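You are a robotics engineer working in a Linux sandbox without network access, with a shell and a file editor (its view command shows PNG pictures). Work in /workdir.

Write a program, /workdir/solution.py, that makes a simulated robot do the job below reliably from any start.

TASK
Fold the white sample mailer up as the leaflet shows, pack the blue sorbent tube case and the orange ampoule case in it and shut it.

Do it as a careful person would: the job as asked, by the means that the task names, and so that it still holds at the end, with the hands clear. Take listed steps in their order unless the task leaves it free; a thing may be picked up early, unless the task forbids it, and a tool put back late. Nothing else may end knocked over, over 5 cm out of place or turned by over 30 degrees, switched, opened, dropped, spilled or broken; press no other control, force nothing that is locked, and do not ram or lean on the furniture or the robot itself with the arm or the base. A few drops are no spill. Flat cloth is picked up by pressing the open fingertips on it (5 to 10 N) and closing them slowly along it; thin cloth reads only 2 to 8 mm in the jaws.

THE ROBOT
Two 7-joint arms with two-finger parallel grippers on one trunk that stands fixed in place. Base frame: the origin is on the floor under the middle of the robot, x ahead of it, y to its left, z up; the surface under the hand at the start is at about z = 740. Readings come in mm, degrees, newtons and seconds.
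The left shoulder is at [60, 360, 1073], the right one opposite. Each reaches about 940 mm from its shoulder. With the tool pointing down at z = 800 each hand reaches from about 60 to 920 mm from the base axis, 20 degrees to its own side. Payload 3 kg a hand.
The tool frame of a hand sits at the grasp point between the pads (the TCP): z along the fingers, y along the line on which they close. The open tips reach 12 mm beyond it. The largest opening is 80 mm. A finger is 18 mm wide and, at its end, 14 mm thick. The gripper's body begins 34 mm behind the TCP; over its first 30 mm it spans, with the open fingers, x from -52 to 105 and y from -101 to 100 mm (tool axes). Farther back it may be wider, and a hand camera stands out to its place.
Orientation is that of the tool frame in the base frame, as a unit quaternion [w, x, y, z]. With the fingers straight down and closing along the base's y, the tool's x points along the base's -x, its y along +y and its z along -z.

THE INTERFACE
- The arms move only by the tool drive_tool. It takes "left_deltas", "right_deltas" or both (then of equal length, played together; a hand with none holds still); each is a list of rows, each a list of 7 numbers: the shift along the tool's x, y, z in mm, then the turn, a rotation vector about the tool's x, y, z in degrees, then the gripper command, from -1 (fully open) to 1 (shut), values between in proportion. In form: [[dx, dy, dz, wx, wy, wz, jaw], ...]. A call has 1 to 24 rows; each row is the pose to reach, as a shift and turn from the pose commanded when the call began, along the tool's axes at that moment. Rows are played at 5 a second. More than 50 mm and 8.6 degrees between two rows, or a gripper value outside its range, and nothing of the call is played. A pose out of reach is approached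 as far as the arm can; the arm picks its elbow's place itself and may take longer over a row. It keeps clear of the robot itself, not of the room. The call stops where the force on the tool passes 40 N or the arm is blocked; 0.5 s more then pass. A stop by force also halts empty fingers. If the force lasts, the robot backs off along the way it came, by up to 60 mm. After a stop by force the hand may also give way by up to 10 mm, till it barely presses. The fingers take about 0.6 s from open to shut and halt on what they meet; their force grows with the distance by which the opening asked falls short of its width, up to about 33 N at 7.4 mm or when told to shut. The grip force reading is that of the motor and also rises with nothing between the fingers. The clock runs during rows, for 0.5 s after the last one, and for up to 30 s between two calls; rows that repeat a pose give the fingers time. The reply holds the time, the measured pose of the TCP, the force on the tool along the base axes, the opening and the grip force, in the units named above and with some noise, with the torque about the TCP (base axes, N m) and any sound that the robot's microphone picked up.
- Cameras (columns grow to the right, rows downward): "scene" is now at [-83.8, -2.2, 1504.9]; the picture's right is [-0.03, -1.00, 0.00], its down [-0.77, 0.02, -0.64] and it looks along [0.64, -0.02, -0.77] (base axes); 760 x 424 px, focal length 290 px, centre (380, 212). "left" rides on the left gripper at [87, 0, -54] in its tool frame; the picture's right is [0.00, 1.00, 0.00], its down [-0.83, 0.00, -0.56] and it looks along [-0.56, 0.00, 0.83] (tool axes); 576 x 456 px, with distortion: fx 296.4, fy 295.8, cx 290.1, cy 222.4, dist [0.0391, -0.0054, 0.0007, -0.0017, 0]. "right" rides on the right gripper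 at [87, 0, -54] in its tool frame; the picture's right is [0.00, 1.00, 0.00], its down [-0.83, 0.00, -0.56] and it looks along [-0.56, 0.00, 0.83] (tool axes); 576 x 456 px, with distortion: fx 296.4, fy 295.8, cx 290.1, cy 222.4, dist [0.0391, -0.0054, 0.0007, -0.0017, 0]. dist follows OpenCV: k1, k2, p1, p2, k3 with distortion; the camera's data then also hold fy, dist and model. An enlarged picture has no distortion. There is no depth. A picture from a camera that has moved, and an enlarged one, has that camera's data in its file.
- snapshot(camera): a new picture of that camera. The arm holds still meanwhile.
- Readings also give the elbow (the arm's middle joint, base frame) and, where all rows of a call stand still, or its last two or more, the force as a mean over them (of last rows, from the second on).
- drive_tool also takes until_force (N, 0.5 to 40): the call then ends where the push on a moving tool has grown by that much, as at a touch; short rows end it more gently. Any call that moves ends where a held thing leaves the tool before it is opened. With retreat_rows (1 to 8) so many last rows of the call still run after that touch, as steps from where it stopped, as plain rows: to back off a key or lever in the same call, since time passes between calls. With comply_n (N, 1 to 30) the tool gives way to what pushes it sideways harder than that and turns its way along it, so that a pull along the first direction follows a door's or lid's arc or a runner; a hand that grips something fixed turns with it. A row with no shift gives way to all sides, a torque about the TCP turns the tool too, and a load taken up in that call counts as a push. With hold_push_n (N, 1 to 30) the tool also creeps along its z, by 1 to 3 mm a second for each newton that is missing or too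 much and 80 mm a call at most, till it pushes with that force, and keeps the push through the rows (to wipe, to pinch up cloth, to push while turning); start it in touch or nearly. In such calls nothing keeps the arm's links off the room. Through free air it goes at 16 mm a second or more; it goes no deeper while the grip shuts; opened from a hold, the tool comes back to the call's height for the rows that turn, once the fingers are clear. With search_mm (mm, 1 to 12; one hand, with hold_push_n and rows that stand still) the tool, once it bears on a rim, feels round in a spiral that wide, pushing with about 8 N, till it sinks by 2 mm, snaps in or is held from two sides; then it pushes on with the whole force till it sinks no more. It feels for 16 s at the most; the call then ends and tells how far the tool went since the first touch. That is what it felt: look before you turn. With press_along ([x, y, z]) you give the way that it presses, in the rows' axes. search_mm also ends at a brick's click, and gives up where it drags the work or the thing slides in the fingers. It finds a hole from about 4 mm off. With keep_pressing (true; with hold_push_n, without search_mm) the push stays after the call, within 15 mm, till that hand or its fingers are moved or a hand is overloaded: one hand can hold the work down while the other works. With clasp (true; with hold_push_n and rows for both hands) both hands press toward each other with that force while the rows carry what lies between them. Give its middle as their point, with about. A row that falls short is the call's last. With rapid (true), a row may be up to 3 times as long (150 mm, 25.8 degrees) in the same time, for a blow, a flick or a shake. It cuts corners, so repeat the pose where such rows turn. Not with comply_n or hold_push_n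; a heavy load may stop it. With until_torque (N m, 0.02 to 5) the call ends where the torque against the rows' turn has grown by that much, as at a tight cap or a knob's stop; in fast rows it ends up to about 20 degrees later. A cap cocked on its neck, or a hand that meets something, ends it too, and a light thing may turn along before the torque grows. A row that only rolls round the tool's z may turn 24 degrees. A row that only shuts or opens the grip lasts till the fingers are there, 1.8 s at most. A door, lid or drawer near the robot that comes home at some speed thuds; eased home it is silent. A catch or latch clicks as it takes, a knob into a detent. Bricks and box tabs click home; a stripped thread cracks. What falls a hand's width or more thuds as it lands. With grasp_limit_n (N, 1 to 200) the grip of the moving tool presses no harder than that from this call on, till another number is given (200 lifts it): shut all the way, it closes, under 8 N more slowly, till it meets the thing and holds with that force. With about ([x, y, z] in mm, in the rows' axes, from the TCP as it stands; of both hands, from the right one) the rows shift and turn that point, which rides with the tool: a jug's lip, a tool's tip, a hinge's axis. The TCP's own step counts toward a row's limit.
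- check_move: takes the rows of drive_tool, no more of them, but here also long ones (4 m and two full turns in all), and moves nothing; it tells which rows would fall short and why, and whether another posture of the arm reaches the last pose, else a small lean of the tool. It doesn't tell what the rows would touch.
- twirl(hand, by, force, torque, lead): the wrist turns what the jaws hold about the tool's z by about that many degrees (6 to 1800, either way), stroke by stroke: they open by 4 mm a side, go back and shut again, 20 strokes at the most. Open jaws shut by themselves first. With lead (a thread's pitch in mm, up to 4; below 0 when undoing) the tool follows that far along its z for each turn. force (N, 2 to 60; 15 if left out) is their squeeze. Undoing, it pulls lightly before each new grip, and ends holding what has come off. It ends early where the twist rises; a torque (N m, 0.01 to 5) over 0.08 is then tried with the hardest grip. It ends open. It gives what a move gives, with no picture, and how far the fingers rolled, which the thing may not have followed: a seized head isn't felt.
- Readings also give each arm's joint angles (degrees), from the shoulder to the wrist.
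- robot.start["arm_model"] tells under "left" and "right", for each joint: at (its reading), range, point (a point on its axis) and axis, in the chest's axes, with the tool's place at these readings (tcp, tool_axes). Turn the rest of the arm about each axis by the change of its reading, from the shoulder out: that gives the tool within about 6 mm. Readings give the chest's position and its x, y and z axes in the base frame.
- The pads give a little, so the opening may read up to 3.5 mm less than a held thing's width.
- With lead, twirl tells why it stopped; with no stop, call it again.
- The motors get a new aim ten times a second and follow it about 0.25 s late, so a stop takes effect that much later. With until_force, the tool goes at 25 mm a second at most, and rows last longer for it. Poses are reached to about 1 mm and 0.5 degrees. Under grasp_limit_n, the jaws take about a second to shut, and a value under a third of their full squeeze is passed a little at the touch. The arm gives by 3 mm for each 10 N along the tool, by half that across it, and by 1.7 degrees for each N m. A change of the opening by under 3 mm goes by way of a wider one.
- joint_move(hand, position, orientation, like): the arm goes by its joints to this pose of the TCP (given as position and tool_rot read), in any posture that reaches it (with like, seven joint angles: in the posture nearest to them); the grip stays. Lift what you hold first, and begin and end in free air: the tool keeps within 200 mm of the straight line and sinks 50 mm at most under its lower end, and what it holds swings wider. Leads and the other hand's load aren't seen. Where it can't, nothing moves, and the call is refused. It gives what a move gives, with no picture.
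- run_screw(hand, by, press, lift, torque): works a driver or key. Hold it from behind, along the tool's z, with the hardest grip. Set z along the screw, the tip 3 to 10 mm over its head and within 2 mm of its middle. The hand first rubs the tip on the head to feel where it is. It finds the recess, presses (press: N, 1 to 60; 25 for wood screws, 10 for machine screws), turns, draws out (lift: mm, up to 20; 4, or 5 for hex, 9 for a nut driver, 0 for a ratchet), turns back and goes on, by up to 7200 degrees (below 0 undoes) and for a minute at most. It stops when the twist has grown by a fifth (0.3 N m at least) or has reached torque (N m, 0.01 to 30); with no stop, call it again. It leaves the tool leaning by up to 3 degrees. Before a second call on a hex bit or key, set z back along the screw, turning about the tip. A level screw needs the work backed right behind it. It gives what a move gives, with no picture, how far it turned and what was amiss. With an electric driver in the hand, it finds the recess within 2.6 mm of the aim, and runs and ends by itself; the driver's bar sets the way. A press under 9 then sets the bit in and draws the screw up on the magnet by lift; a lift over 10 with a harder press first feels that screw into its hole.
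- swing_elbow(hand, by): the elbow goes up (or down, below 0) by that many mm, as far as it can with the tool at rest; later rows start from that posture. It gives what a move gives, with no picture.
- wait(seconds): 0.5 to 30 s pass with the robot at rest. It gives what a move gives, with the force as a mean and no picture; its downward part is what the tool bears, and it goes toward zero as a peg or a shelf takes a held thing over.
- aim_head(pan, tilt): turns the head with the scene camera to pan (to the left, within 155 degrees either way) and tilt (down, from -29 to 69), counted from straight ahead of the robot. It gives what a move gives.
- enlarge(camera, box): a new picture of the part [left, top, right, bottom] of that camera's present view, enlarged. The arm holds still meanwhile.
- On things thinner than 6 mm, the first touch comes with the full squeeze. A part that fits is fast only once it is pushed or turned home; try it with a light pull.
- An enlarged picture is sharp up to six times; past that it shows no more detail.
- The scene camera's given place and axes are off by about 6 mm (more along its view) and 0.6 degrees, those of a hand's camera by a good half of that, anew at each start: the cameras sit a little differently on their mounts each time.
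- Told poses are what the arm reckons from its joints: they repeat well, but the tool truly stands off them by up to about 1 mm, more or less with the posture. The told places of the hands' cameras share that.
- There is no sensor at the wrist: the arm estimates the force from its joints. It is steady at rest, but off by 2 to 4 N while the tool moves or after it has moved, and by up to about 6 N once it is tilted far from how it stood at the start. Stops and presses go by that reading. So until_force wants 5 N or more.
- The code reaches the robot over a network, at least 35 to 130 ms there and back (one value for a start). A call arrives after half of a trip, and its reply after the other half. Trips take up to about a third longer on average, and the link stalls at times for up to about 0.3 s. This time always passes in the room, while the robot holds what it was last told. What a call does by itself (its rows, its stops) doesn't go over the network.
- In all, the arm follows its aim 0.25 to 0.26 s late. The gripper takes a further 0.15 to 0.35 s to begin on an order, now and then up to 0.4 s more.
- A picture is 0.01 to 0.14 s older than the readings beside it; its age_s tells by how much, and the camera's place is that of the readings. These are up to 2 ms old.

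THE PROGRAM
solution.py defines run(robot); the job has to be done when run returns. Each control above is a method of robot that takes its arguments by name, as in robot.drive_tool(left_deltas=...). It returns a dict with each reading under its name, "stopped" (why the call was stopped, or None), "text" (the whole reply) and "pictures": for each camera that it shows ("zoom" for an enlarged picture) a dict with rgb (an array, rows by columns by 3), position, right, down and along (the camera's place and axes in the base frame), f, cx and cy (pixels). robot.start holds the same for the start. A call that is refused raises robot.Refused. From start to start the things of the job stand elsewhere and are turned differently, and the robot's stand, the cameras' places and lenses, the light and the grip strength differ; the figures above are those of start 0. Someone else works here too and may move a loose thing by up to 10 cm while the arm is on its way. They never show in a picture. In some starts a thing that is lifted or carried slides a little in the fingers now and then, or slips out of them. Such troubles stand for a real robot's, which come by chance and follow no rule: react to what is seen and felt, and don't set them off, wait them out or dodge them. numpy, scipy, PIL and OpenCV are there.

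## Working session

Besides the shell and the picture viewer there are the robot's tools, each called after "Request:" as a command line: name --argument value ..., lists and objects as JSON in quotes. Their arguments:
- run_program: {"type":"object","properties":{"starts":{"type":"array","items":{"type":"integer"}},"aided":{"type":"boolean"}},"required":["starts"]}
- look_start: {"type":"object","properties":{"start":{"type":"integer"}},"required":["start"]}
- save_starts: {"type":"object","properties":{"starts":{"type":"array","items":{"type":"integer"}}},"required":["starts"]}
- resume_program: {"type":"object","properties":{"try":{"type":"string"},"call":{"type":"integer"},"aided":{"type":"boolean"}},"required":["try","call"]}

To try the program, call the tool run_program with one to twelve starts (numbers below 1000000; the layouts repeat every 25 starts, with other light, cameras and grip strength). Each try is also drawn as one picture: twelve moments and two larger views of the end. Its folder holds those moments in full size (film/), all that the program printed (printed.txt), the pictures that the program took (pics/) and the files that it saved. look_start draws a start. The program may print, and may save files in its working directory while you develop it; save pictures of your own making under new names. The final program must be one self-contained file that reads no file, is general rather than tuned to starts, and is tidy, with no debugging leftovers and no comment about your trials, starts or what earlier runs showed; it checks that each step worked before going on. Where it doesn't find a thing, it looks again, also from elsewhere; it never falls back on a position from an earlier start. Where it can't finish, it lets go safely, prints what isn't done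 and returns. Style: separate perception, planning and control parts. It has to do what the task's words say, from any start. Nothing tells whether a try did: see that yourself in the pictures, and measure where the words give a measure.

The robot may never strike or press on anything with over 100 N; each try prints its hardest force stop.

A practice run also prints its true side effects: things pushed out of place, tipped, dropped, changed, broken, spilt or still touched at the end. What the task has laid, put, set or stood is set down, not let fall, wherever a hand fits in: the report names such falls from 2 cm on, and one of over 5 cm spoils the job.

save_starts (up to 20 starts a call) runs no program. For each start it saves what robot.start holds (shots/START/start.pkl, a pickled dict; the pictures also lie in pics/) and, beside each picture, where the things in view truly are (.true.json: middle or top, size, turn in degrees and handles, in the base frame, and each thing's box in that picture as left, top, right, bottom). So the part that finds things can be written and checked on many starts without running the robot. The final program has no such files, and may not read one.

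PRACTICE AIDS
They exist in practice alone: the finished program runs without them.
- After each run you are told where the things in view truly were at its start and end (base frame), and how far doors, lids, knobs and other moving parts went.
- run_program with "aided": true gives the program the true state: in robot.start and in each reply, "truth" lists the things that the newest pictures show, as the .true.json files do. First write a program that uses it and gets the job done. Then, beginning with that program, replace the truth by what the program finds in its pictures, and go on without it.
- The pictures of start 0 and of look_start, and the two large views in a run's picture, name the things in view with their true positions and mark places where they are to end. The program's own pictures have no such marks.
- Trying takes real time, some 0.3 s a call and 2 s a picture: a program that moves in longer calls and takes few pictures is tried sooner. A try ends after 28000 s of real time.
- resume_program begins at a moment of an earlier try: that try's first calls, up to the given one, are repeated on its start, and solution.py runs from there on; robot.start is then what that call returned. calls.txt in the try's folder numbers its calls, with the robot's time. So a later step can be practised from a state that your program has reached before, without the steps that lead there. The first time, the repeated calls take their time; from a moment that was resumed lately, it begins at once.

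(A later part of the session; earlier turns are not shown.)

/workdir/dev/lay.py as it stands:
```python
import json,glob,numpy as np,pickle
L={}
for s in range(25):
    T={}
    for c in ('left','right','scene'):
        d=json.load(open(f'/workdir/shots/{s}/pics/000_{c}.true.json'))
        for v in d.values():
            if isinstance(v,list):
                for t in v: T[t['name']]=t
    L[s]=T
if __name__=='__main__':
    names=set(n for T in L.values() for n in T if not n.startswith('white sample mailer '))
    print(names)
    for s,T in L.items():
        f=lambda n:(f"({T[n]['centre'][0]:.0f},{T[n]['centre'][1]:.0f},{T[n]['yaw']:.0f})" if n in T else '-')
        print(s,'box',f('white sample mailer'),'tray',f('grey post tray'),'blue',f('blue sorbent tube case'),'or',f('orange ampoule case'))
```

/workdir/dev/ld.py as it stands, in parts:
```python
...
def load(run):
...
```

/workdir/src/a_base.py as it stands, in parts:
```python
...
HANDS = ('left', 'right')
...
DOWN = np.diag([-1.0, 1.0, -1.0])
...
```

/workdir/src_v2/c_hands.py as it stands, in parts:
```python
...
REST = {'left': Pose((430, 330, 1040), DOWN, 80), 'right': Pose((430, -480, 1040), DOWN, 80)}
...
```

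```bash
cd /workdir && python3 - <<'E'
exec(open('/workdir/dev/ld.py').read())
for d in sorted(glob.glob('runs/046_*')):
    D=pickle.load(open(d+'/log.pkl','rb')); o=[]
    for s in D['shots']:
        r=s['reply']
        if r and 'check' in s['tag']:
            e=[]
            for h in HANDS:
                w,x,y,z=r[h+'_tool_rot']; R=Rotation.from_quat([x,y,z,w]).as_matrix()
                e+=[np.linalg.norm(np.array(r[h+'_position'])-REST[h].p),np.degrees(Rotation.from_matrix(R.T@DOWN).magnitude())]
            o.append('%.1f/%.1f,%.1f/%.1f'%tuple(e))
    print(d[-8:],' '.join(o))
E
cat dev/dry2.py | head -50
```

```text
6_start0 0.5/0.2,0.3/0.3 0.5/0.3,0.7/0.1
6_start1 0.2/0.2,0.4/0.4 0.3/0.1,0.2/0.1
_start11 
_start13 0.5/0.2,0.8/0.3 0.4/0.0,0.3/0.2
_start16 0.4/0.2,0.3/0.3 0.3/0.4,0.5/0.4
6_start2 0.7/0.3,0.4/0.1 0.1/0.3,0.9/0.3
_start21 0.4/0.3,0.5/0.2 0.4/0.3,0.2/0.2
_start24 0.7/0.3,0.2/0.1 0.2/0.3,0.6/0.1
6_start3 0.2/0.3,1.3/0.2 0.2/0.2,0.6/0.1
6_start6 0.4/0.3,0.6/0.3 0.6/0.3,0.6/0.4 0.5/0.3,0.5/0.2 0.7/0.2,0.7/0.2 0.6/0.2,1.3/0.2 0.2/0.3,0.7/0.2 0.1/0.2,0.7/0.3 0.4/0.3,0.2/0.3 0.4/0.3,0.5/0.2
6_start7 0.4/0.3,0.6/0.2 0.6/0.3,0.6/0.2 0.8/0.3,0.3/0.3 1.0/0.2,0.5/0.3 0.5/0.3,0.2/0.3 0.6/0.3,0.4/0.2 0.1/0.2,0.5/0.3 0.7/0.3,0.3/0.2 0.4/0.3,0.3/0.3
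6_start9 0.6/0.2,0.4/0.2 0.5/0.1,0.3/0.3 0.4/0.3,0.3/0.1 0.6/0.2,0.8/0.4 0.2/0.2,0.2/0.3
# offline dry run of the whole job on a layout, with numeric IK and clearances
import sys; sys.path.insert(0,'/workdir/dev')
import dry,geo
from pl import *
exec(open('/workdir/src/g_job.py').read().split('class Job')[0])
SHORT={'front':'F','back':'B','lid':'L','tuck':'T'}
def ang(shape): return {SHORT.get(k) or ''.join(w[0] for w in k.split()):v for k,v in shape.angles.items()}
class F2(dry.Fake):
    def joint_move(s,hand,position,orientation,like):
        s.q[hand]=geo.ARM[hand].ik(np.array(position),DOWN,like)[0]; return s.reply()
class H2(Hands):
    def lag(s,h): return np.full(3,np.nan)
    def expect(s,*a): pass
    def expect_click(s,*a): pass
    def _note(s,r): s.reply=r; s.clicks+=1
SKIP={'front wall':'F lfe rfe','back wall':'B L T lw rw lbe rbe','left ears':'lfe lbe','right ears':'rfe rbe','right side wall':'ro rt ri rfe rbe','left side wall':'lo lt li lfe lbe','left wing':'lw','right wing':'rw','tuck flap':'L T lw rw','lid':'L T lw rw lo lt li lfe lbe'}
P=Planner(list_steps(),None)
for s in map(int,sys.argv[1:]):
    out,track,cases=plan(s,P); print(out); r=F2(); H=H2(r); H.rest(); r.worst={}
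    for k,g,box,end in track:
        st=P.steps[k]; r.B=box; r.ang=None if g else ang(st.before); r.skip=SKIP.get(st.name,'').split()
        if g: shift_mailer(H,box,lambda b:b,g,end)
        elif st.act is stow:
            for c,w in zip(cases,(46,44)):
                c.o[2]=744; p=grasp_pose(c,w); H.travel('left',p.shifted(Z*40),900); H.move('left',p); H.lift('left',30); stow(H,box,lambda b:b,2.8,w); H.rest()
        else: st.act(H,box,lambda b:b)
        r.ang=None if g else ang(st.after); H.rest(); r.flush('  '+st.name+(' shift' if g else ''))
```

```bash
cd /workdir && cat dev/pl.py dev/dry.py; sed -n 60,100p dev/geo.py
```

```text
import sys,pickle,glob,time,json
exec(''.join(open(f'/workdir/src/{n}.py').read() for n in('a_base','b_model','b_see','b_table','c_hands','d_moves','e_plan','f_steps')))
from PIL import Image
from lay import L
np.set_printoptions(precision=1,suppress=True,linewidth=200)
def fake_bench(s):
    T=L[s]; v=View(pickle.load(open(f'/workdir/shots/{s}/start.pkl','rb'))['pictures']['scene'],np.zeros(6))
    F=lambda t:Frame(*t['centre'][:2],t['yaw']); box=F(T['white sample mailer']); cases=[F(T[n]) for n in('blue sorbent tube case','orange ampoule case')]
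    b=Bench(); b.update(v,Shape(),box,cases)
    tray=Frame(*((cases[0].o+cases[1].o)/2)[:2],cases[0].yaw); q=np.abs(tray.local(b.spots))
    edge=b.spots[b.top[:,160].argmax(),0,0]
    b.things=((q[...,0]<78)&(q[...,1]<98))|((b.spots[...,0]>edge+555)&(b.spots[...,1]<10)); b.measure(cases)
    return b,box,cases,edge
def plan(s,P=None,show=False):
    b,box,cases,edge=fake_bench(s); P.bench=b; P.costs=None; out=f'{s} edge {edge:.0f} {box.place().round()}'; track=[]
    for k,st in enumerate(P.steps):
        for _ in range(4):
            goal,worse=P.station(k,box)
            if worse<=st.shift_cost: break
            g,end=P.first_leg(st,box,goal)
            way=np.array([box.toward(end,t).place() for t in np.linspace(0,1,12)])
            out+=f' |{k}{g.hand[0]}>{tuple(int(v) for v in end.place())} c{Demand(st.before).cost(b,way[1:]).max():.0f} s{strain(g.hand,[g.pose(ORIGIN),g.pose(ORIGIN,150)],way).max():.0f}'
            track.append((k,g,box,end)); box=end
        c=P.demands[k].cost(b,box.place()[None])[0]; track.append((k,None,box,box))
        if c>1:
            D=P.demands[k]; p=box.place()[None]
            out+=f' [{k}:{c:.0f} '+' '.join(f'{n}{b.room(m,pts,p)[0]:.0f}' for n,m,pts,lim in(('tr','tray',D.low,12),('ta','tall',D.high,22),('e','edge',D.borne,8),('o','edge',D.flat,-80)) if b.room(m,pts,p)[0]<lim)+''.join(f' {h[0]}{strain(h,q,p)[0]:.0f}' for h,q in D.poses.items() if strain(h,q,p)[0]>.7)+']'
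    return out,track,cases
if __name__=='__main__':
    t=time.time(); P=Planner(list_steps(),None); print(time.time()-t)
    for s in (list(map(int,sys.argv[1:])) or range(25)):
        print(plan(s,P)[0].replace(', ',','))
    print(time.time()-t)
import sys; sys.path.insert(0,'/workdir/dev')
import geo, numpy as np
from scipy.spatial.transform import Rotation as Rot
class Fake:
    class Refused(Exception): pass
    def __init__(s,start=None,verbose=True):
        S=start or geo.S0; s.q={h:np.array(S[h+'_joint angles'],float) for h in('left','right')}
        s.P={h:(np.array(S[h+'_position'],float),geo.q2R(S[h+'_tool_rot']),80.) for h in s.q}
        s.B=None; s.t=0; s.calls=0; s.row=0; s.start=s.reply(); s.worst={}; s.ang=None; s.skip=(); s.obst=[]
    def reply(s):
        r={'t':s.t,'stopped':None,'text':''}
        for h,(p,R,g) in s.P.items():
            r.update({h+'_position':list(p),h+'_tool_rot':geo.R2q(R),h+'_finger_gap':max(g,9. if s.B is not None and abs(s.B.local(p)[0])>80 else 2.),h+'_force':[0,0,0],h+'_joint angles':list(s.q[h])})
        return r
    def rec(s,k,v,info=''):
        if k not in s.worst or v<s.worst[k][0]: s.worst[k]=(v,f'{info} #{s.calls}.{s.row}')
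    def wait(s,seconds): s.t+=seconds; return s.reply()
    def drive_tool(s,**kw):
        D={h:kw[h+'_deltas'] for h in s.q if h+'_deltas' in kw}; P0=dict(s.P); n=len(next(iter(D.values()))); assert n<=24
        s.calls+=1
        for i in range(n):
            s.row=i
            for h,d in D.items():
                d=np.array(d[i]); p0,R0,_=P0[h]; p=p0+R0@d[:3]; R=R0@Rot.from_rotvec(d[3:6],degrees=True).as_matrix()
                assert np.linalg.norm(p-s.P[h][0])<=50.01 and np.degrees(Rot.from_matrix(s.P[h][1].T@R).magnitude())<=8.61,'row too long'
                s.P[h]=(p,R,40*(1-d[6])); a=geo.ARM[h]
                q,e,_=a.ik(p,R,s.q[h],it=9)
                if e>1: q,e,_=a.ik(p,R,q,it=30)
                s.q[h]=q; m=np.minimum(q-a.lim[:,0],a.lim[:,1]-q); m[3]=min(m[3],q[3]-24)
                s.rec(h[0]+':joint',m.min() if e<1 else -e,f'q{m.argmin()+1} {np.round(q).astype(int)}')
            s.check(D)
        s.t+=n*.2+.7; return s.reply()
    def check(s,D):
        near=np.linalg.norm(s.P['left'][0]-s.P['right'][0])<330
        o=geo.check(s.P if near else {h:s.P[h] for h in D},s.B,None,s.q if near else None)
        if not near:
            S={h:geo.arm_spheres(geo.ARM[h],q) for h,q in s.q.items()}; a,b=S['left'],S['right']
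            o['arms']=((np.linalg.norm(a[:,None,:3]-b[None,:,:3],axis=2)-a[:,3:]-b[:,3]).min(),'')
        for k,v in o.items(): s.rec(k,v[0],v[1])
        if s.ang is not None:
            for h in D:
                if s.P[h][0][2]>1005: continue
                S=geo.arm_spheres(geo.ARM[h],s.q[h])
                for n,(Rr,t) in geo.panels(s.ang).items():
                    if n in('T','L','lw','rw'): s.rec(h[0]+':armcard',(np.linalg.norm(((geo.PP[n][::4]@Rr.T+t)@s.B.R.T+s.B.o)[:,None]-S[None,:,:3],axis=2)-S[:,3]).min(),n)
                    if n in s.skip: continue
                    d,k,_=geo.sdf((geo.PP[n]@Rr.T+t)@s.B.R.T+s.B.o,*s.P[h],'upper'); s.rec(h[0]+':card',d-1.4,k+'-'+n)
    def flush(s,tag):
        lim={'joint':12,'table':5,'armtable':15,'card':4,'hands':15,'arms':-20,'armcard':15}
        t=' '.join(f'{k}={v[0]:.0f}({v[1]})' for k,v in s.worst.items() if v[0]<lim[k.split(':')[-1]])
        if t: print(f'{tag} #{s.calls} t={s.t:.0f}',t)
        s.worst={}
def load():
    G={}; exec(open('/workdir/solution.py').read(),G)
    class Dry(G['Hands']):
        known={}
        def see(s,box): return box
        def note(s,tag,box,look=False,cam=None): s.robot.flush(tag)
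    G['Dev']=Dry; G['Spy']=lambda r:r; return G
if __name__=='__main__':
    G=load(); r=Fake(); G['job'](G['Dev'](r)); r.flush('end'); print(r.t)
    for k in np.linspace(.25,1,6): S.append((*(P[5]+(P[3]-P[5])*k+BULGE*sg*Ax[5]*60*max(0,1-k*1.6)),58))
    return np.array(S)
BULGE=-1
def check(poses,B,ang=None,qs=None,fingers='upper'):
    """poses: {hand:(p,R,gap)} world. returns dict of clearances"""
    out={}
    W={h:(hand_pts(g)[0]@R.T+p,hand_pts(g)[1]) for h,(p,R,g) in poses.items()}
    for h,(p,R,g) in poses.items():
        P,N=W[h]; m=np.array([n[0]!='f' for n in N]); i=np.where(m,P[:,2],1e9).argmin(); out[h[0]+':table']=(P[i,2]-740,N[i])
        if ang is not None:
            best=(1e9,)
            for n,(Rr,t) in panels(ang).items():
                d,k,_=sdf((PP[n]@Rr.T+t)@B.R.T+B.o,p,R,g,fingers)
                if d-1.4<best[0]: best=(d-1.4,k+'-'+n)
            out[h[0]+':card']=best
    if len(poses)==2:
        d1,n1,i1=sdf(W['left'][0],*poses['right']); d2,n2,i2=sdf(W['right'][0],*poses['left'])
        out['hands']=min((d1,W['left'][1][i1]+'/'+n1),(d2,n2+'/'+W['right'][1][i2]))
    if qs:
        S={h:arm_spheres(ARM[h],q) for h,q in qs.items()}
        for h in S: out[h[0]+':armtable']=((S[h][:,2]-S[h][:,3]).min()-740,'')
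        if len(S)==2:
            a,b=S['left'],S['right']; d=(np.linalg.norm(a[:,None,:3]-b[None,:,:3],axis=2)-a[:,3:]-b[:,3]).min()
            for h,o in(('left','right'),('right','left')):
                d=min(d,(np.linalg.norm(S[h][:,None,:3]-W[o][0][None,::3],axis=2)-S[h][:,3:]).min())
            out['arms']=(d,'')
    return out
ARM={h:Arm(h) for h in('left','right')}
def solve(h,p,R,q=None):
    a=ARM[h]; best=None
    seeds=[q] if q is not None else [a.at+A(0,0,0,0,0,0,d) for d in(0,80,-90,-170)]
    for s in seeds:
        qq,e,P=a.ik(p,R,s,it=25 if q is not None else 50)
        m=min((qq-a.lim[:,0])[[0,1,2,4,5,6]].min(),(a.lim[:,1]-qq).min(),qq[3]-24)
        sc=m-e*10-abs(qq[2])*.1
        if best is None or sc>best[0]: best=(sc,qq,e,m)
    return best[1:]
def report(tag,poses,B,ang=None,qs=None):
    qs=qs if qs is not None else {}; s=''
    for h,(p,R,g) in poses.items():
        qs[h],e,m=solve(h,p,R,qs.get(h)); s+=f" {h[0]}q{np.round(qs[h]).astype(int)}"+(f' ERR{e:.0f}' if e>1 else '')
```

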